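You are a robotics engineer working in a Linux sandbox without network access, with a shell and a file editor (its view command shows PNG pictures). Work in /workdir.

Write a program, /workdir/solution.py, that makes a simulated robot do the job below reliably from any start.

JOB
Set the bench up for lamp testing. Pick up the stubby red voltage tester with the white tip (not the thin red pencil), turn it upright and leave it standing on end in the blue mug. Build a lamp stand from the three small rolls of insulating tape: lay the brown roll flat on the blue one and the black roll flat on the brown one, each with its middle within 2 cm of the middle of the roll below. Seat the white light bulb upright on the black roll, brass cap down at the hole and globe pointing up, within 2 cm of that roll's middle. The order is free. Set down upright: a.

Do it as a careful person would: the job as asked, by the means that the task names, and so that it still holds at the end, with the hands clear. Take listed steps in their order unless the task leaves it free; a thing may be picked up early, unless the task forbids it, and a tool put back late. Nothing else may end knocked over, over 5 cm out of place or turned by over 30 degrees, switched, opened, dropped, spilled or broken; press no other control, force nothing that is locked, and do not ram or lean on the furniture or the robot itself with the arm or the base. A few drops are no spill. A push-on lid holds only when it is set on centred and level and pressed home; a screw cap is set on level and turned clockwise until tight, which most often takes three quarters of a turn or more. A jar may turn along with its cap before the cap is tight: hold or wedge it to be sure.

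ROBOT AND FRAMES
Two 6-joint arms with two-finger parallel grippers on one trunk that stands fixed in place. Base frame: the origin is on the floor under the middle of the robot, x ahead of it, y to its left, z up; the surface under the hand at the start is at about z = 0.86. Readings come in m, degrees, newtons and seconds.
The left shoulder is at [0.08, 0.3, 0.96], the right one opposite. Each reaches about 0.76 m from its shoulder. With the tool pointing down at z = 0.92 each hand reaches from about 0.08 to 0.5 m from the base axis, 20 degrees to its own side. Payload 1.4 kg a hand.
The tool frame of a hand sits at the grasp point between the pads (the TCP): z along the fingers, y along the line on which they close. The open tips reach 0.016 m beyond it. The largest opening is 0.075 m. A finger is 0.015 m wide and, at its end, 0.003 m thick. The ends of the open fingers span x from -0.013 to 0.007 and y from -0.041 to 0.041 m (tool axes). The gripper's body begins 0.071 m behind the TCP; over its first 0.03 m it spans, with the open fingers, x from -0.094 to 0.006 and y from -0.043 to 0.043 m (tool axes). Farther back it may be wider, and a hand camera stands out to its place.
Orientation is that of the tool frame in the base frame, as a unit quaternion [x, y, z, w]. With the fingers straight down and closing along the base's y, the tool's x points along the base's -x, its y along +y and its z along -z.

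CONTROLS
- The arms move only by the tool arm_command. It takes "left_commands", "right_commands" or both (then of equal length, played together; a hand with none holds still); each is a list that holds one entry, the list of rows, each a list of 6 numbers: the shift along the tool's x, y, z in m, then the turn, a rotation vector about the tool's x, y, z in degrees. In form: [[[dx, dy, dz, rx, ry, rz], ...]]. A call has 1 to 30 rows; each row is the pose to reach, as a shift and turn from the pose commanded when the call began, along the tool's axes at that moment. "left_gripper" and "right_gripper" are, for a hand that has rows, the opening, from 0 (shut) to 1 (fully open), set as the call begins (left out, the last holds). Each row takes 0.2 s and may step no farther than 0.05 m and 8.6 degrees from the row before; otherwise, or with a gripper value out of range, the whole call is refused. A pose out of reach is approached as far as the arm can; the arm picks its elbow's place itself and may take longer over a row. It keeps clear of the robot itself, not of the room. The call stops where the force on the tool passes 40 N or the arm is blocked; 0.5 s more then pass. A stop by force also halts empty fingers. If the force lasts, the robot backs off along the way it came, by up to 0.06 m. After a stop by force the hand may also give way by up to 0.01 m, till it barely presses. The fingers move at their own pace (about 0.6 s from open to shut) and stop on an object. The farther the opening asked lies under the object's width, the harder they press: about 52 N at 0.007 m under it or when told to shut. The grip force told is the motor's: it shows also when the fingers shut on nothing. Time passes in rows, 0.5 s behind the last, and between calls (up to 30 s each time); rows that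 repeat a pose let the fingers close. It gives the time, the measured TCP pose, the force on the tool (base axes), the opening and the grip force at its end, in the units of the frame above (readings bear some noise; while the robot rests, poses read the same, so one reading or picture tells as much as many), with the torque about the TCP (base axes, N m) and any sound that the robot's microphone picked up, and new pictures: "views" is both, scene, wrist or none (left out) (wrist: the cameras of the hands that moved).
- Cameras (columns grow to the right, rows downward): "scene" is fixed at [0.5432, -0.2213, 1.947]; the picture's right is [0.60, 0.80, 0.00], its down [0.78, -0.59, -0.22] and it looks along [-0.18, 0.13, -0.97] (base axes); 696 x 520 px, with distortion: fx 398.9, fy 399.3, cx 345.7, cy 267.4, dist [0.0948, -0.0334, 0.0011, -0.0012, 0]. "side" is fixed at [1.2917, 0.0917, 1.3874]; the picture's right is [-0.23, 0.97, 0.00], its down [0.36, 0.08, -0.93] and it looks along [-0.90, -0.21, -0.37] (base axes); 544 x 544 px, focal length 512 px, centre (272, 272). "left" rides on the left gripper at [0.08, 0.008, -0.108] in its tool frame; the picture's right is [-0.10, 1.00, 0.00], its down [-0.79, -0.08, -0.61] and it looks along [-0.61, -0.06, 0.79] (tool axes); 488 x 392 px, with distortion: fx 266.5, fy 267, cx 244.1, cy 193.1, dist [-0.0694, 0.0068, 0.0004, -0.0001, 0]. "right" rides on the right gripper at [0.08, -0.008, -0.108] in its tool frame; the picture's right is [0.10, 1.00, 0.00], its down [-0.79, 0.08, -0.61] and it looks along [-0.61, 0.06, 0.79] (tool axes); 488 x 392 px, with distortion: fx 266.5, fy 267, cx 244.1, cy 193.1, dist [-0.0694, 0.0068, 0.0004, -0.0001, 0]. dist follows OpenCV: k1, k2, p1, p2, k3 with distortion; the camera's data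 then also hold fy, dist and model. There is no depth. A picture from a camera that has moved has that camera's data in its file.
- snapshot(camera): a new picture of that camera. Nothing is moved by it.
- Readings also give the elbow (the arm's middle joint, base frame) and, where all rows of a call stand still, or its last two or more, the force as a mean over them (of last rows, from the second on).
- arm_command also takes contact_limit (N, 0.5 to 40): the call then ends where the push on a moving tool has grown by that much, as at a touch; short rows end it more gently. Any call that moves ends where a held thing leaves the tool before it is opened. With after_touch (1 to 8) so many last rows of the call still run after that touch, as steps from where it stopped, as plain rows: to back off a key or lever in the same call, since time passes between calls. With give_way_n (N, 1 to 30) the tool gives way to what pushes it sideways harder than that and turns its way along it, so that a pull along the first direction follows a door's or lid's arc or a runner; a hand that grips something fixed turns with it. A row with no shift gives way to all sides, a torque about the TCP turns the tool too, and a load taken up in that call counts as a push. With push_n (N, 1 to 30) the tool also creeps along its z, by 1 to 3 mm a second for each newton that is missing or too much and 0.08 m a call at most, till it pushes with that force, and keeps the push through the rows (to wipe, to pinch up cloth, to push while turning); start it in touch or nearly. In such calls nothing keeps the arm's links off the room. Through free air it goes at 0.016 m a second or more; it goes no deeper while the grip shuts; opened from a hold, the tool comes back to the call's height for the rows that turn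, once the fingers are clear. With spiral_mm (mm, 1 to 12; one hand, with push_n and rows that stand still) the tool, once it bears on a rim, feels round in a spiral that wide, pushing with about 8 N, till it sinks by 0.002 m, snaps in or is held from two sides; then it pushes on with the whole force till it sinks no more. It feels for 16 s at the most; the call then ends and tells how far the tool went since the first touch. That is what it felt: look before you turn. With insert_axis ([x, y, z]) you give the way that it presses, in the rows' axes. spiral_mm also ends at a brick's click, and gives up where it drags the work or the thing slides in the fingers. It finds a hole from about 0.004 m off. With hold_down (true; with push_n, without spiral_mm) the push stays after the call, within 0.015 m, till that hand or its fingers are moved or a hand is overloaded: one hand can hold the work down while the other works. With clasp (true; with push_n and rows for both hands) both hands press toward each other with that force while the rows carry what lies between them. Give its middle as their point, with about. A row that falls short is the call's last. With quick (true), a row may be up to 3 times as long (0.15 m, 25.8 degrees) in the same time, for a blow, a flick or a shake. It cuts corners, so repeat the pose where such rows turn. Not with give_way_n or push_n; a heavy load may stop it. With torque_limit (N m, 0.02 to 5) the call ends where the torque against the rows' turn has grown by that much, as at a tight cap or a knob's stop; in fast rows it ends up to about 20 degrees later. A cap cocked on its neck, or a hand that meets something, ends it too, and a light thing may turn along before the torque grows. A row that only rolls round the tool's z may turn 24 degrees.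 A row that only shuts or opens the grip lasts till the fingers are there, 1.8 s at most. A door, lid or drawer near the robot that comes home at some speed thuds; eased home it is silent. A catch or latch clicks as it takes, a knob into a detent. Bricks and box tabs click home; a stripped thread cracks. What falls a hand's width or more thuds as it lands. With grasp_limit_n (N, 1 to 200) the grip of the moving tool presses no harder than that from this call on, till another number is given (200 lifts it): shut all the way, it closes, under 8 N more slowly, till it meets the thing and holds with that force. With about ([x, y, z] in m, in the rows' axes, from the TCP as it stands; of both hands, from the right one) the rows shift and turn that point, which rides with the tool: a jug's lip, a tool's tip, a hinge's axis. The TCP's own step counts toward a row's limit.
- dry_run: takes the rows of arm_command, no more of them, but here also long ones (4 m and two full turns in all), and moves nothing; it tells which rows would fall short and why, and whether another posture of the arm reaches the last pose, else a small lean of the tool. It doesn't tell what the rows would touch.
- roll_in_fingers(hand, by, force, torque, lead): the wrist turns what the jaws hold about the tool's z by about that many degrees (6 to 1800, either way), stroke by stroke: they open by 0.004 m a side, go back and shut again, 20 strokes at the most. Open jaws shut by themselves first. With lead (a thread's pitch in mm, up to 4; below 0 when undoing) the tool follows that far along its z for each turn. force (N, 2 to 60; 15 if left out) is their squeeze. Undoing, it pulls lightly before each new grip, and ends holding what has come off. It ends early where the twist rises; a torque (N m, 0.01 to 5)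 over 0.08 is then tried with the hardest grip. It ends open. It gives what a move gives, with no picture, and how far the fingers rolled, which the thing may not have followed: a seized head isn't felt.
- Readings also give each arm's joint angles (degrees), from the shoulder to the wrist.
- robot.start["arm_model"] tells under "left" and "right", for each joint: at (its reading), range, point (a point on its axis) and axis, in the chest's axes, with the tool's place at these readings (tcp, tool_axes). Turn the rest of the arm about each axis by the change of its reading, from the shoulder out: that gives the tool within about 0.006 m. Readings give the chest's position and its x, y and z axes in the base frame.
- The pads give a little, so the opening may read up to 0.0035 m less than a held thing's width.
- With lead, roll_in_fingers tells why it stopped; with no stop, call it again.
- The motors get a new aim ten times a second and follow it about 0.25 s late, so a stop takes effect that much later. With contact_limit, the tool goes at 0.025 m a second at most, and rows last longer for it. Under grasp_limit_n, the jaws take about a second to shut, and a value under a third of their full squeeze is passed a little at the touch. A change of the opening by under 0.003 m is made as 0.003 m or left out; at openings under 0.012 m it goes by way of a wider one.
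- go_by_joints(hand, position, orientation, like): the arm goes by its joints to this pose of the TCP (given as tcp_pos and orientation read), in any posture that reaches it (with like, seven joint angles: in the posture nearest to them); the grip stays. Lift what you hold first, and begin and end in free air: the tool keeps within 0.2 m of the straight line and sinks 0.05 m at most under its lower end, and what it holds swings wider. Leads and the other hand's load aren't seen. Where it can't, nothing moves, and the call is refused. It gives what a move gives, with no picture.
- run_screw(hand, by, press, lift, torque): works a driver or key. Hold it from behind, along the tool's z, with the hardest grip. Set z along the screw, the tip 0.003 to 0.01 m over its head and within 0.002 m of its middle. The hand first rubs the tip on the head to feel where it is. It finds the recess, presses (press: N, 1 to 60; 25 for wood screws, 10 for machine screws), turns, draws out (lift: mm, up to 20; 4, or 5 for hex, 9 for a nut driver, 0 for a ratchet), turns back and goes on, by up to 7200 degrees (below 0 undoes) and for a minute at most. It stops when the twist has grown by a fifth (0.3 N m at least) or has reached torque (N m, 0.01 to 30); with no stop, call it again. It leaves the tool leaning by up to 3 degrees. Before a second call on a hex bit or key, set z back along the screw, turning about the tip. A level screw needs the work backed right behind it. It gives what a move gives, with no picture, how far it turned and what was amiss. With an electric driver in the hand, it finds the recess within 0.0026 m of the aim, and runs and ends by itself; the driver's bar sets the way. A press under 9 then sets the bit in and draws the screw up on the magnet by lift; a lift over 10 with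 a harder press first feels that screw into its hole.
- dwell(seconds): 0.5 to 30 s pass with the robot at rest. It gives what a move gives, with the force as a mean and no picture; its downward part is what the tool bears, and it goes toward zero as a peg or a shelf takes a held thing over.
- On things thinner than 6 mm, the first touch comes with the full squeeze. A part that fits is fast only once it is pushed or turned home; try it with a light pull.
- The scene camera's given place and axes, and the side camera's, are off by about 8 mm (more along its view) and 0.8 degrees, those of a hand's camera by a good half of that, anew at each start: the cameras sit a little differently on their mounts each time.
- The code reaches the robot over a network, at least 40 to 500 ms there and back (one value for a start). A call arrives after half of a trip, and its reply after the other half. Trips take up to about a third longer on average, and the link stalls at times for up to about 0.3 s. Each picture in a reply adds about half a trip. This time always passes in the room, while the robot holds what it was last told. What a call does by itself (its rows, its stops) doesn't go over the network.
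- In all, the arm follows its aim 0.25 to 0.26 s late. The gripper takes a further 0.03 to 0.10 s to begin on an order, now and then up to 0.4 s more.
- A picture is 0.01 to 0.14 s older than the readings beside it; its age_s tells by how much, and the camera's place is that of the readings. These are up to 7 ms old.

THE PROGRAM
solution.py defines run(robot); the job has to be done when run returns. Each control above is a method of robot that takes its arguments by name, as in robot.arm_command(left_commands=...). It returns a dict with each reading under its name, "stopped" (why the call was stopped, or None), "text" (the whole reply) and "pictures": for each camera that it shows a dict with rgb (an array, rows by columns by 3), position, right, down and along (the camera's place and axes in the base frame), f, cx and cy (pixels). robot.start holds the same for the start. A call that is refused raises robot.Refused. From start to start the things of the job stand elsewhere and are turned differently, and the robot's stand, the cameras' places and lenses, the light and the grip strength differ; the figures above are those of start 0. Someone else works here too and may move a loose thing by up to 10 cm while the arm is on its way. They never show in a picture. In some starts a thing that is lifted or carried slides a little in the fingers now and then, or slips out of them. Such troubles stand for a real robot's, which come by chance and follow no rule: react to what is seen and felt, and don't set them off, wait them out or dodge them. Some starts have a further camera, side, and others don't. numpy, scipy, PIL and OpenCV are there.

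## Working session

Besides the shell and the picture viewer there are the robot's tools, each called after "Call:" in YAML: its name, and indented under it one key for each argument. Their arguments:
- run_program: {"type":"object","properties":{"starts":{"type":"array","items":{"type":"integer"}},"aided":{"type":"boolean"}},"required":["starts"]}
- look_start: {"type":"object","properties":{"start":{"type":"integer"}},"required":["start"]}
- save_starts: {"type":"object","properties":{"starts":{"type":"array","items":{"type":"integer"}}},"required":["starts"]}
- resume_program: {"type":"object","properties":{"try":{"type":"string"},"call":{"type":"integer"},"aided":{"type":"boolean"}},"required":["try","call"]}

Start 0 reads:
time: 0.0
left_tcp_pos: [0.3983, 0.3029, 0.8866]
left_orientation: [0.0, 1.0, 0.003, 0.003]
left_wrist_force: [-0.1, 0.4, 0.1]
left_moment: [0.02, 0.02, -0.04]
left_gripper_width: 0.0749
left_gripper_force: 0.1
left_joint angles: [-0.3, 26.6, 0.0, 93.0, 60.0, 90.4, -0.3]
left_elbow: [0.1981, 0.3009, 1.196]
right_tcp_pos: [0.398, -0.3005, 0.8852]
right_orientation: [0.0, 1.0, 0.004, 0.003]
right_wrist_force: [0.4, -1.0, -0.1]
right_moment: [0.02, 0.0, -0.01]
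right_gripper_width: 0.0749
right_gripper_force: 0.2
right_joint angles: [-0.3, 26.7, 0.0, 93.3, 59.8, 89.6, -0.3]
right_elbow: [0.198, -0.3008, 1.196]
chest position: [-0.0, -0.0, 0.9601]
chest axes: [[1.0, 0.0, 0.0], [0.0, 1.0, 0.0], [0.0, 0.0, 1.0]]
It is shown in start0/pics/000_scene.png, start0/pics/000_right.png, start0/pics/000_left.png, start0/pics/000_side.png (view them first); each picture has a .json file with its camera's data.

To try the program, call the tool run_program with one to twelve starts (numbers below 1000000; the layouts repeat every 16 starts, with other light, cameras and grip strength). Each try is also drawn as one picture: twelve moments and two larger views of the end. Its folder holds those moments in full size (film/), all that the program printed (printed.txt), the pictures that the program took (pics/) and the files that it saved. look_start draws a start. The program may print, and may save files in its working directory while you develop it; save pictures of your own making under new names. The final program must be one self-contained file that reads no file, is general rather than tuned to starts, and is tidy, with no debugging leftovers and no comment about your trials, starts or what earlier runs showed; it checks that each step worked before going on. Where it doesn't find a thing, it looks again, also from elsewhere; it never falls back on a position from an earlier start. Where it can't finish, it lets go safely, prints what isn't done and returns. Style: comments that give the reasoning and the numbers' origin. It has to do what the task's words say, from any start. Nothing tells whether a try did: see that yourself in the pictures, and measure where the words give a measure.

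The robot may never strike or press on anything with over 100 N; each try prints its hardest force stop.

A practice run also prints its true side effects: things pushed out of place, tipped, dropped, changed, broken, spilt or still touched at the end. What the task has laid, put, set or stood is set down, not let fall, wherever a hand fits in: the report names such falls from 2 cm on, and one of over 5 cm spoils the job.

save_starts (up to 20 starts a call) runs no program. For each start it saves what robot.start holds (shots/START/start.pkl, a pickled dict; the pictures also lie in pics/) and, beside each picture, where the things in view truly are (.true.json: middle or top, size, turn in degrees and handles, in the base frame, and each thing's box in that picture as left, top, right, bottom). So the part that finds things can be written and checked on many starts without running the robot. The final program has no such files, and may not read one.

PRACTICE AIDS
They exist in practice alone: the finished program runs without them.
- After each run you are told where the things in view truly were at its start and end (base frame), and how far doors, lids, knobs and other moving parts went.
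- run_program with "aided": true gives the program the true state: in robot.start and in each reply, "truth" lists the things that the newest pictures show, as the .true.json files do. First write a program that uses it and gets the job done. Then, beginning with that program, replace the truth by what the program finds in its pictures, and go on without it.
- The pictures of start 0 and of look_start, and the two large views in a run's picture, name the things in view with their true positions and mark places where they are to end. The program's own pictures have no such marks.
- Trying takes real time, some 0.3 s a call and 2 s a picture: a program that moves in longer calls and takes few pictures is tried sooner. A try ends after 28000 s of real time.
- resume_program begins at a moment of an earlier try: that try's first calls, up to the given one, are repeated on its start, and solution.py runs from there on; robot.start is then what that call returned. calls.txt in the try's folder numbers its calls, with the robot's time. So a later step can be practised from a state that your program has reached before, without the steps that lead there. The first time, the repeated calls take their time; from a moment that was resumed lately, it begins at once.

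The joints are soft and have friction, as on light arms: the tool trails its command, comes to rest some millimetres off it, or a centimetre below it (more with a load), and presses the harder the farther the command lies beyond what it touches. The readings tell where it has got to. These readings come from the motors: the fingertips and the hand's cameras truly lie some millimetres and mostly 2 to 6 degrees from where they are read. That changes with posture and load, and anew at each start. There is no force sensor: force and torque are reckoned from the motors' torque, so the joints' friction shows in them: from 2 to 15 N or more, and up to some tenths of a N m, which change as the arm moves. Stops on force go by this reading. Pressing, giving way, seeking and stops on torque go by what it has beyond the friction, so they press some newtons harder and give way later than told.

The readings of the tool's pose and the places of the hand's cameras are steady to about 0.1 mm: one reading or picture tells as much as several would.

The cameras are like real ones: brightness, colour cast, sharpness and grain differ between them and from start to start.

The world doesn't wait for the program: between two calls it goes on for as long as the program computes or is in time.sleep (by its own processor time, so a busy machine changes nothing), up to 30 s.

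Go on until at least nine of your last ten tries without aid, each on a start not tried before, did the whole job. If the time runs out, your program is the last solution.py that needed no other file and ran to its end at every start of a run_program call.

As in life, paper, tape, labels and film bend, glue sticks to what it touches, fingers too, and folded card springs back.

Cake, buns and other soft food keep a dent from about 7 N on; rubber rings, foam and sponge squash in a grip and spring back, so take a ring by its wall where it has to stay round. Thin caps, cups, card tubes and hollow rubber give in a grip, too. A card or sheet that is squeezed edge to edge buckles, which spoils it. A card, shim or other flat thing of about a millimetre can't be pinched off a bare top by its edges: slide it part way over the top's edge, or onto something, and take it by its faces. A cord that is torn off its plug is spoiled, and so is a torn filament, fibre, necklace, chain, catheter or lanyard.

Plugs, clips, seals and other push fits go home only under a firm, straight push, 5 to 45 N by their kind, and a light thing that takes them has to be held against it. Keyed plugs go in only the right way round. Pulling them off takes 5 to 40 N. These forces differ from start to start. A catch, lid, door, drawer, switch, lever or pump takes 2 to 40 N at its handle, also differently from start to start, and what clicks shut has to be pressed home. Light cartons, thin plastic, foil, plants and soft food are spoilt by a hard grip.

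```bash
cd /workdir; ls -laR . | head -50; cat start0/pics/*.json; nproc; free -g; python3 -c "import cv2, numpy, scipy, PIL, sys; print(sys.version, cv2.__version__, numpy.__version__, scipy.__version__)"; pip list 2>/dev/null
```

```text
.:
total 16
drwxr-xr-x  4 agent agent 4096 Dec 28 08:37 .
drwxr-xr-x 22 root  root  4096 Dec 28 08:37 ..
drwxr-xr-x  2 agent agent 4096 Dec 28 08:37 pics
drwxr-xr-x  3 agent agent 4096 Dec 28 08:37 start0

./pics:
total 8
drwxr-xr-x 2 agent agent 4096 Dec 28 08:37 .
drwxr-xr-x 4 agent agent 4096 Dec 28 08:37 ..

./start0:
total 12
drwxr-xr-x 3 agent agent 4096 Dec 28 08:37 .
drwxr-xr-x 4 agent agent 4096 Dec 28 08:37 ..
drwxr-xr-x 2 agent agent 4096 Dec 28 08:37 pics

./start0/pics:
total 1600
drwxr-xr-x 2 agent agent   4096 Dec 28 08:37 .
drwxr-xr-x 3 agent agent   4096 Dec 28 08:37 ..
-rw-r--r-- 1 agent agent    278 Jan  1  1970 000_left.json
-rw-r--r-- 1 agent agent 289322 Jan  1  1970 000_left.png
-rw-r--r-- 1 agent agent    278 Jan  1  1970 000_right.json
-rw-r--r-- 1 agent agent 277832 Jan  1  1970 000_right.png
-rw-r--r-- 1 agent agent    273 Jan  1  1970 000_scene.json
-rw-r--r-- 1 agent agent 508676 Jan  1  1970 000_scene.png
-rw-r--r-- 1 agent agent    198 Jan  1  1970 000_side.json
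-rw-r--r-- 1 agent agent 530252 Jan  1  1970 000_side.png
{"position": [0.3178, 0.3104, 0.9942], "right": [0.0987, 0.9951, 0.0071], "down": [0.7834, -0.0821, 0.6161], "along": [0.6137, -0.0552, -0.7876], "f": 266.5, "cx": 244.1, "cy": 193.1, "fy": 267.0, "dist": [-0.0694, 0.0068, 0.0004, -0.0001, 0], "model": "radial", "age_s": 0.074}{"position": [0.3173, -0.3089, 0.9918], "right": [-0.0964, 0.9953, 0.0062], "down": [0.7841, 0.0721, 0.6165], "along": [0.6132, 0.0643, -0.7873], "f": 266.5, "cx": 244.1, "cy": 193.1, "fy": 267.0, "dist": [-0.0694, 0.0068, 0.0004, -0.0001, 0], "model": "radial", "age_s": 0.093}{"position": [0.5432, -0.2213, 1.947], "right": [0.604, 0.797, 0.0], "down": [0.777, -0.5889, -0.2225], "along": [-0.1773, 0.1344, -0.9749], "f": 398.9, "cx": 345.7, "cy": 267.4, "fy": 399.3, "dist": [0.0948, -0.0334, 0.0011, -0.0012, 0], "model": "radial", "age_s": 0.085}{"position": [1.2917, 0.0917, 1.3874], "right": [-0.2256, 0.9742, 0.0], "down": [0.3642, 0.0843, -0.9275], "along": [-0.9036, -0.2092, -0.3738], "f": 511.6, "cx": 272.0, "cy": 272.0, "age_s": 0.069}2
               total        used        free      shared  buff/cache   available
Mem:               3           0           3           0           0           3
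Swap:              0           0           0
3.13.15 (main, Aug  5 2026, 12:25:43) [GCC 15.3.0] 4.12.0 2.3.5 1.16.1
```

View /workdir/start0/pics/000_scene.png

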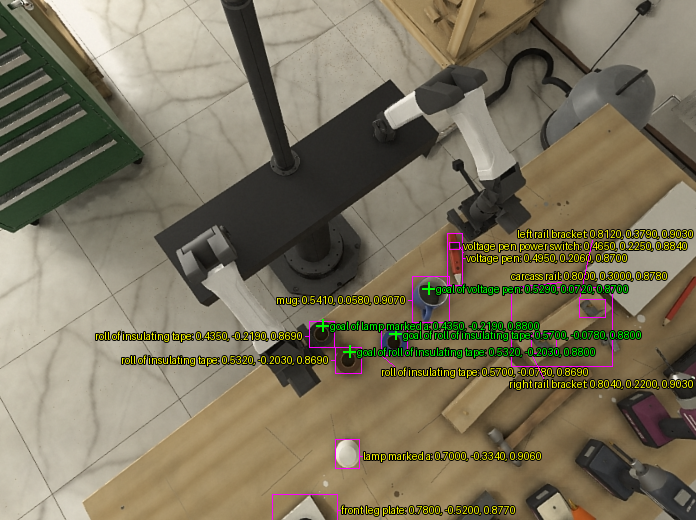

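View /workdir/start0/pics/000_right.png

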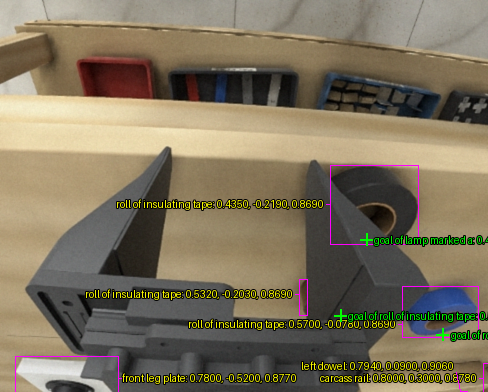

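View /workdir/start0/pics/000_left.png

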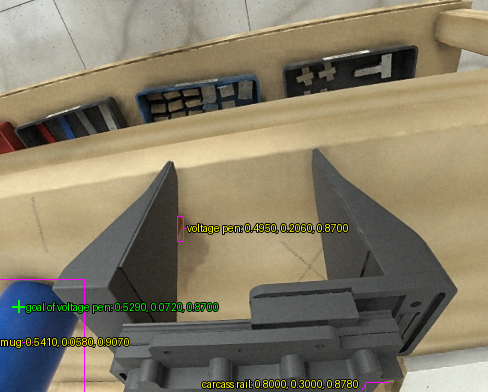

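View /workdir/start0/pics/000_side.png

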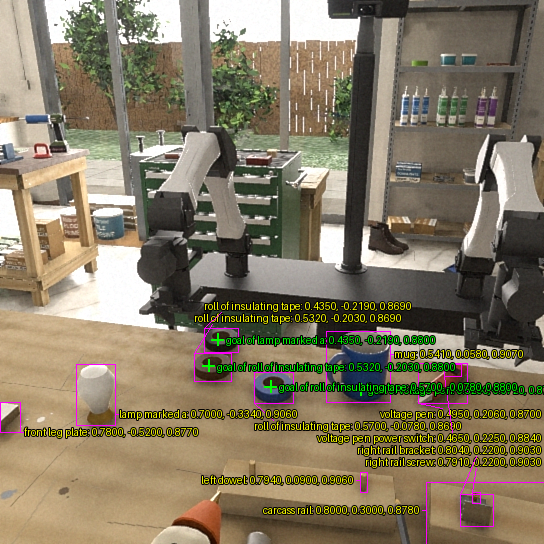

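Call:
save_starts:
  starts: [0,1,2,3,4,5,6,7,8,9,10,11,12,13,14,15]

```text
shots/0: start.pkl, pics/000_scene.true.json, pics/000_right.true.json, pics/000_left.true.json, pics/000_side.true.json
shots/1: start.pkl, pics/000_scene.true.json, pics/000_right.true.json, pics/000_left.true.json, pics/000_side.true.json
shots/2: start.pkl, pics/000_scene.true.json, pics/000_right.true.json, pics/000_left.true.json, pics/000_side.true.json
shots/3: start.pkl, pics/000_scene.true.json, pics/000_right.true.json, pics/000_left.true.json, pics/000_side.true.json
shots/4: start.pkl, pics/000_scene.true.json, pics/000_right.true.json, pics/000_left.true.json, pics/000_side.true.json
shots/5: start.pkl, pics/000_scene.true.json, pics/000_right.true.json, pics/000_left.true.json, pics/000_side.true.json
shots/6: start.pkl, pics/000_scene.true.json, pics/000_right.true.json, pics/000_left.true.json, pics/000_side.true.json
shots/7: start.pkl, pics/000_scene.true.json, pics/000_right.true.json, pics/000_left.true.json, pics/000_side.true.json
shots/8: start.pkl, pics/000_scene.true.json, pics/000_right.true.json, pics/000_left.true.json, pics/000_side.true.json
shots/9: start.pkl, pics/000_scene.true.json, pics/000_right.true.json, pics/000_left.true.json, pics/000_side.true.json
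shots/10: start.pkl, pics/000_scene.true.json, pics/000_right.true.json, pics/000_left.true.json, pics/000_side.true.json
shots/11: start.pkl, pics/000_scene.true.json, pics/000_right.true.json, pics/000_left.true.json, pics/000_side.true.json
shots/12: start.pkl, pics/000_scene.true.json, pics/000_right.true.json, pics/000_left.true.json, pics/000_side.true.json
shots/13: start.pkl, pics/000_scene.true.json, pics/000_right.true.json, pics/000_left.true.json, pics/000_side.true.json
shots/14: start.pkl, pics/000_scene.true.json, pics/000_right.true.json, pics/000_left.true.json, pics/000_side.true.json
shots/15: start.pkl, pics/000_scene.true.json, pics/000_right.true.json, pics/000_left.true.json, pics/000_side.true.json
```

```bash
cd /workdir; ls shots/0 shots/0/pics; cat shots/0/pics/000_scene.true.json; echo; python3 -c "
import pickle
d=pickle.load(open('shots/0/start.pkl','rb'))
for k,v in d.items():
    if k=='pictures':
        for c,p in v.items(): print(c,{a:(b if a!='rgb' else b.shape) for a,b in p.items()})
    else: print(k,':',v)
"
```

```text
shots/0:
pics
start.pkl

shots/0/pics:
000_left.json
000_left.png
000_left.true.json
000_right.json
000_right.png
000_right.true.json
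000_scene.json
000_scene.png
000_scene.true.json
000_side.json
000_side.png
000_side.true.json
{"time_s": 0.0, "things": [{"name": "voltage pen", "centre": [0.495, 0.206, 0.87], "size": [0.15, 0.024, 0.02], "yaw": -32.0, "tilt": 0, "foot_top_z": [0.86, 0.88], "box": [447, 233, 462, 285]}, {"name": "mug", "centre": [0.541, 0.058, 0.907], "size": [0.116, 0.078, 0.095], "yaw": -49.0, "tilt": 0, "foot_top_z": [0.86, 0.955], "handles": [[0.576, 0.018, 0.915]], "box": [412, 276, 449, 322]}, {"name": "roll of insulating tape", "centre": [0.532, -0.203, 0.869], "size": [0.068, 0.068, 0.019], "yaw": -6.0, "tilt": 0, "foot_top_z": [0.86, 0.879], "box": [335, 347, 361, 373]}, {"name": "roll of insulating tape", "centre": [0.57, -0.078, 0.869], "size": [0.068, 0.068, 0.019], "yaw": 121.0, "tilt": 0, "foot_top_z": [0.86, 0.879], "box": [381, 329, 407, 355]}, {"name": "roll of insulating tape", "centre": [0.435, -0.219, 0.869], "size": [0.068, 0.068, 0.019], "yaw": -99.0, "tilt": 0, "foot_top_z": [0.86, 0.879], "box": [309, 321, 334, 347]}, {"name": "lamp marked a", "centre": [0.7, -0.334, 0.906], "size": [0.058, 0.058, 0.093], "yaw": -115.0, "tilt": 0, "foot_top_z": [0.86, 0.953], "box": [335, 439, 359, 468]}, {"name": "voltage pen power switch", "centre": [0.465, 0.225, 0.884], "handles": [[0.46, 0.217, 0.888]], "moves": "turns", "axis": [0.84, -0.54, 0.0], "pivot": [0.465, 0.225, 0.884], "now": -7.0, "shut_open": [-7.0, 7.0], "box": [449, 242, 459, 249]}, {"name": "right rail screw", "centre": [0.791, 0.22, 0.903], "moves": "slides", "axis": [0.0, 0.0, -1.0], "now": 0.0, "shut_open": [0.0, 0.016]}, {"name": "carcass rail", "centre": [0.8, 0.3, 0.878], "size": [0.26, 0.07, 0.036], "yaw": -93.0, "tilt": 0, "foot_top_z": [0.86, 0.896], "box": [511, 287, 612, 366]}, {"name": "right rail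 bracket", "centre": [0.804, 0.22, 0.903], "handles": [[0.815, 0.219, 0.916]], "moves": "turns", "axis": [0.0, 0.0, 1.0], "pivot": [0.791, 0.22, 0.897], "now": -0.0, "shut_open": [0.0, 90.0], "box": [531, 333, 556, 353]}, {"name": "left rail bracket", "centre": [0.812, 0.379, 0.903], "handles": [[0.823, 0.379, 0.916]], "moves": "turns", "axis": [0.0, 0.0, 1.0], "pivot": [0.799, 0.38, 0.897], "now": -0.0, "shut_open": [0.0, 90.0], "box": [579, 299, 605, 317]}, {"name": "front leg plate", "centre": [0.78, -0.52, 0.877], "size": [0.11, 0.11, 0.034], "yaw": -90.0, "tilt": 0, "foot_top_z": [0.86, 0.894], "box": [272, 494, 337, 537]}, {"name": "left dowel", "centre": [0.794, 0.09, 0.906], "moves": "slides", "axis": [0.0, 0.0, -1.0], "now": 0.0, "shut_open": [0.0, 0.012]}]}
stopped : None
text : time: 0.0
left_tcp_pos: [0.3983, 0.3029, 0.8866]
left_orientation: [0.0, 1.0, 0.003, 0.003]
left_wrist_force: [-0.1, 0.4, 0.1]
left_moment: [0.02, 0.02, -0.04]
left_gripper_width: 0.0749
left_gripper_force: 0.1
left_joint angles: [-0.3, 26.6, 0.0, 93.0, 60.0, 90.4, -0.3]
left_elbow: [0.1981, 0.3009, 1.196]
right_tcp_pos: [0.398, -0.3005, 0.8852]
right_orientation: [0.0, 1.0, 0.004, 0.003]
right_wrist_force: [0.4, -1.0, -0.1]
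right_moment: [0.02, 0.0, -0.01]
right_gripper_width: 0.0749
right_gripper_force: 0.2
right_joint angles: [-0.3, 26.7, 0.0, 93.3, 59.8, 89.6, -0.3]
right_elbow: [0.198, -0.3008, 1.196]
chest position: [-0.0, -0.0, 0.9601]
chest axes: [[1.0, 0.0, 0.0], [0.0, 1.0, 0.0], [0.0, 0.0, 1.0]]
time : 0.0
left_tcp_pos : [0.3983, 0.3029, 0.8866]
left_orientation : [0.0, 1.0, 0.003, 0.003]
left_wrist_force : [-0.1, 0.4, 0.1]
left_moment : [0.02, 0.02, -0.04]
left_gripper_width : 0.0749
left_gripper_force : 0.1
left_joint angles : [-0.3, 26.6, 0.0, 93.0, 60.0, 90.4, -0.3]
left_elbow : [0.1981, 0.3009, 1.196]
right_tcp_pos : [0.398, -0.3005, 0.8852]
right_orientation : [0.0, 1.0, 0.004, 0.003]
right_wrist_force : [0.4, -1.0, -0.1]
right_moment : [0.02, 0.0, -0.01]
right_gripper_width : 0.0749
right_gripper_force : 0.2
right_joint angles : [-0.3, 26.7, 0.0, 93.3, 59.8, 89.6, -0.3]
right_elbow : [0.198, -0.3008, 1.196]
chest position : [-0.0, -0.0, 0.9601]
chest axes : [[1.0, 0.0, 0.0], [0.0, 1.0, 0.0], [0.0, 0.0, 1.0]]
scene {'position': array([ 0.5432, -0.2213,  1.947 ]), 'right': array([0.604, 0.797, 0.   ]), 'down': array([ 0.777 , -0.5889, -0.2225]), 'along': array([-0.1773,  0.1344, -0.9749]), 'f': 398.9, 'cx': 345.7, 'cy': 267.4, 'fy': 399.3, 'dist': array([ 0.0948, -0.0334,  0.0011, -0.0012,  0.    ]), 'model': 'radial', 'age_s': 0.085, 'rgb': (520, 696, 3)}
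right {'position': array([ 0.3173, -0.3089,  0.9918]), 'right': array([-0.0964,  0.9953,  0.0062]), 'down': array([0.7841, 0.0721, 0.6165]), 'along': array([ 0.6132,  0.0643, -0.7873]), 'f': 266.5, 'cx': 244.1, 'cy': 193.1, 'fy': 267.0, 'dist': array([-0.0694,  0.0068,  0.0004, -0.0001,  0.    ]), 'model': 'radial', 'age_s': 0.093, 'rgb': (392, 488, 3)}
left {'position': array([0.3178, 0.3104, 0.9942]), 'right': array([0.0987, 0.9951, 0.0071]), 'down': array([ 0.7834, -0.0821,  0.6161]), 'along': array([ 0.6137, -0.0552, -0.7876]), 'f': 266.5, 'cx': 244.1, 'cy': 193.1, 'fy': 267.0, 'dist': array([-0.0694,  0.0068,  0.0004, -0.0001,  0.    ]), 'model': 'radial', 'age_s': 0.074, 'rgb': (392, 488, 3)}
side {'position': array([1.2917, 0.0917, 1.3874]), 'right': array([-0.2256,  0.9742,  0.    ]), 'down': array([ 0.3642,  0.0843, -0.9275]), 'along': array([-0.9036, -0.2092, -0.3738]), 'f': 511.6, 'cx': 272.0, 'cy': 272.0, 'age_s': 0.069, 'rgb': (544, 544, 3)}
arm_model : {'left': {'at': [-0.25, 26.6, 0.0, 93.01, 60.02, 90.4, -0.27], 'range': [[-148.0, 173.0], [-88.0, 118.0], [0.0, 0.0], [2.0, 175.0], [-88.0, 88.0], [2.0, 178.0], [-118.0, 118.0]], 'point': [[0.06, 0.3, -0.0409], [0.08, 0.3001, 0.0], [0.08, 0.3001, 0.0], [0.1982, 0.3006, 0.236], [0.4409, 0.3017, 0.1671], [0.4808, 0.3019, 0.0934], [0.4416, 0.3019, 0.0578]], 'axis': [[0.0, 0.0, -1.0], [-0.0044, 1.0, 0.0], [0.0, 0.0, 0.0], [-0.0044, 1.0, 0.0], [-0.0044, 1.0, 0.0], [1.0, 0.0044, 0.0064], [-0.0063, -0.0069, 1.0]], 'slides': [False, False, False, False, False, False, False], 'tcp': [0.3984, 0.3029, -0.0734], 'tool_axes': [[-1.0, 0.0004, -0.0063], [0.0003, 1.0, 0.0069], [0.0063, 0.0069, -1.0]]}, 'right': {'at': [-0.26, 26.66, 0.0, 93.26, 59.78, 89.59, -0.26], 'range': [[-148.0, 173.0], [-88.0, 118.0], [0.0, 0.0], [2.0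, 175.0], [-88.0, 88.0], [2.0, 178.0], [-118.0, 118.0]], 'point': [[0.06, -0.3, -0.0409], [0.08, -0.3001, 0.0], [0.08, -0.3001, 0.0], [0.1984, -0.3006, 0.2359], [0.4407, -0.3017, 0.1657], [0.4806, -0.3019, 0.0919], [0.4413, -0.3015, 0.0564]], 'axis': [[0.0, 0.0, 1.0], [0.0045, 1.0, 0.0], [0.0, 0.0, 0.0], [0.0045, 1.0, 0.0], [0.0045, 1.0, 0.0], [-1.0, 0.0045, -0.0053], [0.0053, 0.0072, -1.0]], 'slides': [False, False, False, False, False, False, False], 'tcp': [0.398, -0.3005, -0.0748], 'tool_axes': [[-1.0, 0.0, -0.0053], [0.0, 1.0, 0.0072], [0.0053, 0.0072, -1.0]]}}
```

```bash
cd /workdir; mkdir -p v; python3 -c "
import pickle, json, numpy as np, cv2
for s in range(16):
    d=pickle.load(open(f'shots/{s}/start.pkl','rb'))
    t=json.load(open(f'shots/{s}/pics/000_scene.true.json'))
    print('==',s, list(d['pictures']), d['left_tcp_pos'], d['right_tcp_pos'], d['chest position'], np.round(d['pictures']['scene']['position'],2), d['pictures']['scene']['rgb'].shape,d['pictures']['scene']['f'], d['pictures']['left']['rgb'].shape,d['pictures']['left']['f'])
    for th in t['things']:
        if 'size' in th: print('   ',th['name'],th['centre'],th['size'],th['yaw'],th['tilt'],th['foot_top_z'])
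        elif 'pen' in th['name']: print('   ',th['name'],th['centre'], th['handles'], th['now'])
"
```

```text
== 0 ['scene', 'right', 'left', 'side'] [0.3983, 0.3029, 0.8866] [0.398, -0.3005, 0.8852] [-0.0, -0.0, 0.9601] [ 0.54 -0.22  1.95] (520, 696, 3) 398.9 (392, 488, 3) 266.5
    voltage pen [0.495, 0.206, 0.87] [0.15, 0.024, 0.02] -32.0 0 [0.86, 0.88]
    mug [0.541, 0.058, 0.907] [0.116, 0.078, 0.095] -49.0 0 [0.86, 0.955]
    roll of insulating tape [0.532, -0.203, 0.869] [0.068, 0.068, 0.019] -6.0 0 [0.86, 0.879]
    roll of insulating tape [0.57, -0.078, 0.869] [0.068, 0.068, 0.019] 121.0 0 [0.86, 0.879]
    roll of insulating tape [0.435, -0.219, 0.869] [0.068, 0.068, 0.019] -99.0 0 [0.86, 0.879]
    lamp marked a [0.7, -0.334, 0.906] [0.058, 0.058, 0.093] -115.0 0 [0.86, 0.953]
    voltage pen power switch [0.465, 0.225, 0.884] [[0.46, 0.217, 0.888]] -7.0
    carcass rail [0.8, 0.3, 0.878] [0.26, 0.07, 0.036] -93.0 0 [0.86, 0.896]
    front leg plate [0.78, -0.52, 0.877] [0.11, 0.11, 0.034] -90.0 0 [0.86, 0.894]
== 1 ['scene', 'right', 'left', 'side'] [0.3967, 0.3031, 0.8859] [0.3974, -0.3003, 0.8853] [-0.0, -0.0, 0.96] [0.68 0.23 1.87] (520, 696, 3) 672.1 (392, 488, 3) 266.5
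    voltage pen [0.486, 0.214, 0.87] [0.15, 0.024, 0.02] 23.0 0 [0.86, 0.88]
    mug [0.607, 0.072, 0.907] [0.116, 0.078, 0.095] 2.0 0 [0.86, 0.955]
    roll of insulating tape [0.551, -0.267, 0.869] [0.068, 0.068, 0.019] 6.0 0 [0.86, 0.879]
    roll of insulating tape [0.581, -0.045, 0.869] [0.068, 0.068, 0.019] -75.0 0 [0.86, 0.879]
    roll of insulating tape [0.438, -0.013, 0.869] [0.068, 0.068, 0.019] -34.0 0 [0.86, 0.879]
    lamp marked a [0.723, -0.22, 0.906] [0.058, 0.058, 0.093] -33.0 0 [0.86, 0.953]
    voltage pen power switch [0.454, 0.2, 0.884] [[0.457, 0.192, 0.888]] -7.0
    carcass rail [0.8, 0.3, 0.878] [0.26, 0.07, 0.036] -93.0 0 [0.86, 0.896]
    front leg plate [0.78, -0.52, 0.877] [0.11, 0.11, 0.034] -90.0 0 [0.86, 0.894]
== 2 ['scene', 'right', 'left', 'side'] [0.3945, 0.2996, 0.8898] [0.3965, -0.2976, 0.8842] [-0.0001, 0.0, 0.96] [0.66 0.05 1.98] (520, 696, 3) 556.0 (392, 488, 3) 266.5
    voltage pen [0.654, 0.32, 0.87] [0.15, 0.024, 0.02] 105.0 0 [0.86, 0.88]
    mug [0.566, 0.107, 0.907] [0.116, 0.078, 0.095] 153.0 0 [0.86, 0.955]
    roll of insulating tape [0.594, -0.223, 0.869] [0.068, 0.068, 0.019] -50.0 0 [0.86, 0.879]
    roll of insulating tape [0.62, -0.027, 0.869] [0.068, 0.068, 0.019] -26.0 0 [0.86, 0.879]
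    roll of insulating tape [0.481, -0.144, 0.869] [0.068, 0.068, 0.019] -8.0 0 [0.86, 0.879]
    lamp marked a [0.772, -0.28, 0.906] [0.058, 0.058, 0.093] -3.0 0 [0.86, 0.953]
    voltage pen power switch [0.663, 0.286, 0.884] [[0.672, 0.288, 0.888]] -7.0
== 3 ['scene', 'right', 'left', 'side'] [0.3991, 0.3009, 0.8852] [0.3963, -0.3007, 0.8848] [0.0001, -0.0001, 0.96] [ 0.59 -0.35  1.91] (520, 696, 3) 469.9 (392, 488, 3) 266.5
    voltage pen [0.548, 0.223, 0.87] [0.15, 0.024, 0.02] -12.0 0 [0.86, 0.88]
    mug [0.713, -0.052, 0.907] [0.116, 0.078, 0.095] -105.0 0 [0.86, 0.955]
    roll of insulating tape [0.567, -0.383, 0.869] [0.068, 0.068, 0.019] -125.0 0 [0.86, 0.879]
    roll of insulating tape [0.59, -0.186, 0.869] [0.068, 0.068, 0.019] -82.0 0 [0.86, 0.879]
    roll of insulating tape [0.487, -0.05, 0.869] [0.068, 0.068, 0.019] -131.0 0 [0.86, 0.879]
    lamp marked a [0.706, -0.37, 0.906] [0.058, 0.058, 0.093] -133.0 0 [0.86, 0.953]
    voltage pen power switch [0.513, 0.23, 0.884] [[0.512, 0.222, 0.888]] -7.0
== 4 ['scene', 'right', 'left', 'side'] [0.3983, 0.2972, 0.8851] [0.3054, -0.3014, 0.8842] [0.0001, -0.0002, 0.96] [ 0.35 -0.16  1.87] (520, 696, 3) 604.0 (392, 488, 3) 266.5
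    voltage pen [0.4, 0.147, 0.87] [0.15, 0.024, 0.02] -58.0 0 [0.86, 0.88]
    mug [0.589, 0.181, 0.907] [0.116, 0.078, 0.095] 14.0 0 [0.86, 0.955]
    roll of insulating tape [0.386, -0.229, 0.869] [0.068, 0.068, 0.019] 91.0 0 [0.86, 0.879]
    roll of insulating tape [0.512, -0.035, 0.869] [0.068, 0.068, 0.019] -11.0 0 [0.86, 0.879]
    roll of insulating tape [0.392, -0.048, 0.869] [0.068, 0.068, 0.019] 4.0 0 [0.86, 0.879]
    lamp marked a [0.587, -0.172, 0.906] [0.058, 0.058, 0.093] 103.0 0 [0.86, 0.953]
    voltage pen power switch [0.381, 0.177, 0.884] [[0.374, 0.172, 0.888]] -7.0
    carcass rail [0.75, 0.35, 0.878] [0.26, 0.07, 0.036] -93.0 0 [0.86, 0.896]
    dowelled rail [0.75, 0.07, 0.878] [0.22, 0.06, 0.036] -85.0 0 [0.86, 0.896]
== 5 ['scene', 'right', 'left', 'side'] [0.3979, 0.2987, 0.886] [0.3976, -0.3026, 0.8855] [0.0001, 0.0002, 0.96] [0.63 0.23 1.87] (520, 696, 3) 698.0 (392, 488, 3) 266.5
    voltage pen [0.515, 0.117, 0.87] [0.15, 0.024, 0.02] -76.0 0 [0.86, 0.88]
    mug [0.64, -0.028, 0.907] [0.116, 0.078, 0.095] 1.0 0 [0.86, 0.955]
    roll of insulating tape [0.461, -0.197, 0.869] [0.068, 0.068, 0.019] 78.0 0 [0.86, 0.879]
    roll of insulating tape [0.633, -0.237, 0.869] [0.068, 0.068, 0.019] -112.0 0 [0.86, 0.879]
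    roll of insulating tape [0.485, -0.086, 0.869] [0.068, 0.068, 0.019] -94.0 0 [0.86, 0.879]
    lamp marked a [0.633, -0.369, 0.906] [0.058, 0.058, 0.093] 93.0 0 [0.86, 0.953]
    voltage pen power switch [0.506, 0.151, 0.884] [[0.498, 0.149, 0.888]] -7.0
    carcass rail [0.8, 0.25, 0.878] [0.26, 0.07, 0.036] -93.0 0 [0.86, 0.896]
== 6 ['scene', 'right', 'left', 'side'] [0.3362, 0.5263, 0.8894] [0.398, -0.3003, 0.8856] [0.0, 0.0001, 0.96] [0.65 0.34 1.98] (520, 696, 3) 698.0 (392, 488, 3) 266.5
    voltage pen [0.55, 0.275, 0.87] [0.15, 0.024, 0.02] -27.0 0 [0.86, 0.88]
    mug [0.667, 0.079, 0.907] [0.116, 0.078, 0.095] -179.0 0 [0.86, 0.955]
    roll of insulating tape [0.593, -0.137, 0.869] [0.068, 0.068, 0.019] 71.0 0 [0.86, 0.879]
    roll of insulating tape [0.446, -0.1, 0.869] [0.068, 0.068, 0.019] -148.0 0 [0.86, 0.879]
    roll of insulating tape [0.528, 0.008, 0.869] [0.068, 0.068, 0.019] 154.0 0 [0.86, 0.879]
    lamp marked a [0.728, -0.258, 0.906] [0.058, 0.058, 0.093] 95.0 0 [0.86, 0.953]
    voltage pen power switch [0.519, 0.291, 0.884] [[0.515, 0.283, 0.888]] -7.0
    front leg plate [0.78, -0.52, 0.877] [0.11, 0.11, 0.034] -90.0 0 [0.86, 0.894]
== 7 ['scene', 'right', 'left', 'side'] [0.3974, 0.3017, 0.8854] [0.3992, -0.3032, 0.8847] [0.0003, -0.0, 0.9599] [0.23 0.17 1.86] (520, 696, 3) 618.9 (392, 488, 3) 266.5
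    voltage pen [0.5, 0.183, 0.87] [0.15, 0.024, 0.02] 61.0 0 [0.86, 0.88]
    mug [0.62, 0.025, 0.907] [0.116, 0.078, 0.095] 44.0 0 [0.86, 0.955]
    roll of insulating tape [0.467, -0.32, 0.869] [0.068, 0.068, 0.019] 77.0 0 [0.86, 0.879]
    roll of insulating tape [0.565, -0.113, 0.869] [0.068, 0.068, 0.019] 13.0 0 [0.86, 0.879]
    roll of insulating tape [0.453, -0.019, 0.869] [0.068, 0.068, 0.019] 40.0 0 [0.86, 0.879]
    lamp marked a [0.635, -0.272, 0.906] [0.058, 0.058, 0.093] 112.0 0 [0.86, 0.953]
    voltage pen power switch [0.483, 0.153, 0.884] [[0.491, 0.148, 0.888]] -7.0
    carcass rail [0.8, 0.3, 0.878] [0.26, 0.07, 0.036] -93.0 0 [0.86, 0.896]
    front leg plate [0.78, -0.52, 0.877] [0.11, 0.11, 0.034] -90.0 0 [0.86, 0.894]
== 8 ['scene', 'right', 'left', 'side'] [0.3988, 0.3016, 0.8853] [0.3063, -0.2981, 0.8847] [-0.0001, 0.0002, 0.96] [0.2  0.06 1.87] (520, 696, 3) 546.4 (392, 488, 3) 266.5
    voltage pen [0.485, 0.194, 0.87] [0.15, 0.024, 0.02] 69.0 0 [0.86, 0.88]
    mug [0.675, -0.028, 0.907] [0.116, 0.078, 0.095] -109.0 0 [0.86, 0.955]
    roll of insulating tape [0.482, -0.182, 0.869] [0.068, 0.068, 0.019] -160.0 0 [0.86, 0.879]
    roll of insulating tape [0.595, -0.275, 0.869] [0.068, 0.068, 0.019] 59.0 0 [0.86, 0.879]
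    roll of insulating tape [0.464, -0.06, 0.869] [0.068, 0.068, 0.019] 137.0 0 [0.86, 0.879]
    lamp marked a [0.487, -0.306, 0.906] [0.058, 0.058, 0.093] -101.0 0 [0.86, 0.953]
    voltage pen power switch [0.473, 0.161, 0.884] [[0.481, 0.158, 0.888]] -7.0
    carcass rail [0.8, 0.25, 0.878] [0.26, 0.07, 0.036] -93.0 0 [0.86, 0.896]
== 9 ['scene', 'right', 'left', 'side'] [0.3995, 0.2989, 0.8867] [0.3067, -0.3027, 0.8845] [-0.0001, 0.0, 0.9599] [ 0.38 -0.07  1.89] (520, 696, 3) 654.4 (392, 488, 3) 266.5
    voltage pen [0.503, 0.137, 0.87] [0.15, 0.024, 0.02] -177.0 0 [0.86, 0.88]
    mug [0.65, 0.029, 0.907] [0.116, 0.078, 0.095] 85.0 0 [0.86, 0.955]
    roll of insulating tape [0.409, -0.245, 0.869] [0.068, 0.068, 0.019] -8.0 0 [0.86, 0.879]
    roll of insulating tape [0.475, -0.138, 0.869] [0.068, 0.068, 0.019] -172.0 0 [0.86, 0.879]
    roll of insulating tape [0.426, 0.001, 0.869] [0.068, 0.068, 0.019] 10.0 0 [0.86, 0.879]
    lamp marked a [0.53, -0.311, 0.906] [0.058, 0.058, 0.093] 106.0 0 [0.86, 0.953]
    voltage pen power switch [0.538, 0.139, 0.884] [[0.538, 0.148, 0.888]] -7.0
    carcass rail [0.75, 0.35, 0.878] [0.26, 0.07, 0.036] -93.0 0 [0.86, 0.896]
    dowelled rail [0.75, 0.07, 0.878] [0.22, 0.06, 0.036] -85.0 0 [0.86, 0.896]
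== 10 ['scene', 'right', 'left', 'side'] [0.3358, 0.5257, 0.8876] [0.3974, -0.2974, 0.8855] [-0.0002, -0.0, 0.96] [ 0.44 -0.24  1.94] (520, 696, 3) 587.0 (392, 488, 3) 266.5
    voltage pen [0.435, 0.318, 0.87] [0.15, 0.024, 0.02] 117.0 0 [0.86, 0.88]
    mug [0.683, 0.019, 0.907] [0.116, 0.078, 0.095] -84.0 0 [0.86, 0.955]
    roll of insulating tape [0.442, -0.168, 0.869] [0.068, 0.068, 0.019] -115.0 0 [0.86, 0.879]
    roll of insulating tape [0.567, -0.05, 0.869] [0.068, 0.068, 0.019] 159.0 0 [0.86, 0.879]
    roll of insulating tape [0.427, 0.008, 0.869] [0.068, 0.068, 0.019] 87.0 0 [0.86, 0.879]
    lamp marked a [0.658, -0.26, 0.906] [0.058, 0.058, 0.093] 40.0 0 [0.86, 0.953]
    voltage pen power switch [0.451, 0.287, 0.884] [[0.459, 0.291, 0.888]] -7.0
    front leg plate [0.78, -0.47, 0.877] [0.11, 0.11, 0.034] -90.0 0 [0.86, 0.894]
== 11 ['scene', 'right', 'left', 'side'] [0.3485, 0.5125, 0.889] [0.3968, -0.3022, 0.8854] [0.0002, -0.0001, 0.96] [0.62 0.19 1.98] (520, 696, 3) 698.0 (392, 488, 3) 266.5
    voltage pen [0.547, 0.276, 0.87] [0.15, 0.024, 0.02] -170.0 0 [0.86, 0.88]
    mug [0.589, 0.144, 0.907] [0.116, 0.078, 0.095] 50.0 0 [0.86, 0.955]
    roll of insulating tape [0.484, -0.331, 0.869] [0.068, 0.068, 0.019] 63.0 0 [0.86, 0.879]
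    roll of insulating tape [0.546, -0.087, 0.869] [0.068, 0.068, 0.019] 18.0 0 [0.86, 0.879]
    roll of insulating tape [0.42, -0.016, 0.869] [0.068, 0.068, 0.019] -157.0 0 [0.86, 0.879]
    lamp marked a [0.699, -0.272, 0.906] [0.058, 0.058, 0.093] 180.0 0 [0.86, 0.953]
    voltage pen power switch [0.582, 0.282, 0.884] [[0.58, 0.291, 0.888]] -7.0
    front leg plate [0.73, -0.52, 0.877] [0.11, 0.11, 0.034] -90.0 0 [0.86, 0.894]
    drawer front [0.75, 0.66, 0.869] [0.4, 0.16, 0.018] -86.0 0 [0.86, 0.878]
    carcass rail [0.75, 0.3, 0.878] [0.26, 0.07, 0.036] -93.0 0 [0.86, 0.896]
== 12 ['scene', 'right', 'left', 'side'] [0.3967, 0.3027, 0.8862] [0.3977, -0.3031, 0.8849] [0.0001, -0.0001, 0.96] [ 0.37 -0.03  1.97] (520, 696, 3) 607.8 (392, 488, 3) 266.5
    voltage pen [0.475, 0.277, 0.87] [0.15, 0.024, 0.02] -30.0 0 [0.86, 0.88]
    mug [0.487, 0.092, 0.907] [0.116, 0.078, 0.095] -112.0 0 [0.86, 0.955]
    roll of insulating tape [0.543, -0.241, 0.869] [0.068, 0.068, 0.019] 12.0 0 [0.86, 0.879]
    roll of insulating tape [0.637, -0.137, 0.869] [0.068, 0.068, 0.019] -116.0 0 [0.86, 0.879]
    roll of insulating tape [0.487, -0.076, 0.869] [0.068, 0.068, 0.019] -172.0 0 [0.86, 0.879]
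    lamp marked a [0.747, -0.325, 0.906] [0.058, 0.058, 0.093] 35.0 0 [0.86, 0.953]
    voltage pen power switch [0.445, 0.295, 0.884] [[0.44, 0.287, 0.888]] -7.0
    carcass rail [0.8, 0.3, 0.878] [0.26, 0.07, 0.036] -93.0 0 [0.86, 0.896]
    front leg plate [0.78, -0.52, 0.877] [0.11, 0.11, 0.034] -90.0 0 [0.86, 0.894]
== 13 ['scene', 'right', 'left', 'side'] [0.3983, 0.301, 0.887] [0.3951, -0.3003, 0.8857] [0.0001, -0.0001, 0.9601] [ 0.23 -0.34  1.88] (520, 696, 3) 646.4 (392, 488, 3) 266.5
    voltage pen [0.464, 0.101, 0.87] [0.15, 0.024, 0.02] -67.0 0 [0.86, 0.88]
    mug [0.599, -0.025, 0.907] [0.116, 0.078, 0.095] -52.0 0 [0.86, 0.955]
    roll of insulating tape [0.463, -0.407, 0.869] [0.068, 0.068, 0.019] 103.0 0 [0.86, 0.879]
    roll of insulating tape [0.569, -0.198, 0.869] [0.068, 0.068, 0.019] 63.0 0 [0.86, 0.879]
    roll of insulating tape [0.396, -0.087, 0.869] [0.068, 0.068, 0.019] 175.0 0 [0.86, 0.879]
    lamp marked a [0.675, -0.249, 0.906] [0.058, 0.058, 0.093] -9.0 0 [0.86, 0.953]
    voltage pen power switch [0.45, 0.133, 0.884] [[0.442, 0.13, 0.888]] -7.0
    carcass rail [0.75, 0.25, 0.878] [0.26, 0.07, 0.036] -93.0 0 [0.86, 0.896]
    front leg plate [0.73, -0.57, 0.877] [0.11, 0.11, 0.034] -90.0 0 [0.86, 0.894]
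    dowelled rail [0.75, -0.03, 0.878] [0.22, 0.06, 0.036] -85.0 0 [0.86, 0.896]
== 14 ['scene', 'right', 'left', 'side'] [0.3979, 0.2981, 0.886] [0.3972, -0.2974, 0.885] [0.0002, 0.0001, 0.96] [ 0.18 -0.15  1.83] (520, 696, 3) 578.0 (392, 488, 3) 266.5
    voltage pen [0.588, 0.224, 0.87] [0.15, 0.024, 0.02] 90.0 0 [0.86, 0.88]
    mug [0.617, 0.086, 0.907] [0.116, 0.078, 0.095] 168.0 0 [0.86, 0.955]
    roll of insulating tape [0.583, -0.228, 0.869] [0.068, 0.068, 0.019] 62.0 0 [0.86, 0.879]
    roll of insulating tape [0.478, -0.158, 0.869] [0.068, 0.068, 0.019] -81.0 0 [0.86, 0.879]
    roll of insulating tape [0.441, -0.058, 0.869] [0.068, 0.068, 0.019] -79.0 0 [0.86, 0.879]
    lamp marked a [0.707, -0.154, 0.906] [0.058, 0.058, 0.093] 170.0 0 [0.86, 0.953]
    voltage pen power switch [0.588, 0.189, 0.884] [[0.597, 0.189, 0.888]] -7.0
    carcass rail [0.8, 0.3, 0.878] [0.26, 0.07, 0.036] -93.0 0 [0.86, 0.896]
    front leg plate [0.78, -0.52, 0.877] [0.11, 0.11, 0.034] -90.0 0 [0.86, 0.894]
== 15 ['scene', 'right', 'left', 'side'] [0.3969, 0.3007, 0.8856] [0.3948, -0.301, 0.885] [-0.0, -0.0001, 0.96] [ 0.52 -0.01  1.89] (520, 696, 3) 578.2 (392, 488, 3) 266.5
    voltage pen [0.464, 0.185, 0.87] [0.15, 0.024, 0.02] -20.0 0 [0.86, 0.88]
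    mug [0.497, 0.068, 0.907] [0.116, 0.078, 0.095] -169.0 0 [0.86, 0.955]
    roll of insulating tape [0.392, -0.196, 0.869] [0.068, 0.068, 0.019] 74.0 0 [0.86, 0.879]
    roll of insulating tape [0.655, -0.153, 0.869] [0.068, 0.068, 0.019] 76.0 0 [0.86, 0.879]
    roll of insulating tape [0.448, -0.031, 0.869] [0.068, 0.068, 0.019] 5.0 0 [0.86, 0.879]
    lamp marked a [0.566, -0.21, 0.906] [0.058, 0.058, 0.093] -93.0 0 [0.86, 0.953]
    voltage pen power switch [0.431, 0.197, 0.884] [[0.428, 0.189, 0.888]] -7.0
    carcass rail [0.75, 0.3, 0.878] [0.26, 0.07, 0.036] -93.0 0 [0.86, 0.896]
    front leg plate [0.73, -0.52, 0.877] [0.11, 0.11, 0.034] -90.0 0 [0.86, 0.894]
```

```bash
cd /workdir; python3 -c "
import pickle, json, numpy as np, cv2
for g in range(4):
    ims=[]
    for s in range(4*g,4*g+4):
        d=pickle.load(open(f'shots/{s}/start.pkl','rb'))
        im=d['pictures']['scene']['rgb'][:,:,::-1].copy()
        c=np.zeros((600,800,3),np.uint8); h,w=im.shape[:2]; c[:min(h,600),:min(w,800)]=im[:600,:800]
        cv2.putText(c,str(s),(10,30),0,1,(0,0,255),2)
        ims.append(c)
    cv2.imwrite(f'v/scene{g}.png',np.vstack([np.hstack(ims[:2]),np.hstack(ims[2:])]))
"
```

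```text
(no output)
```

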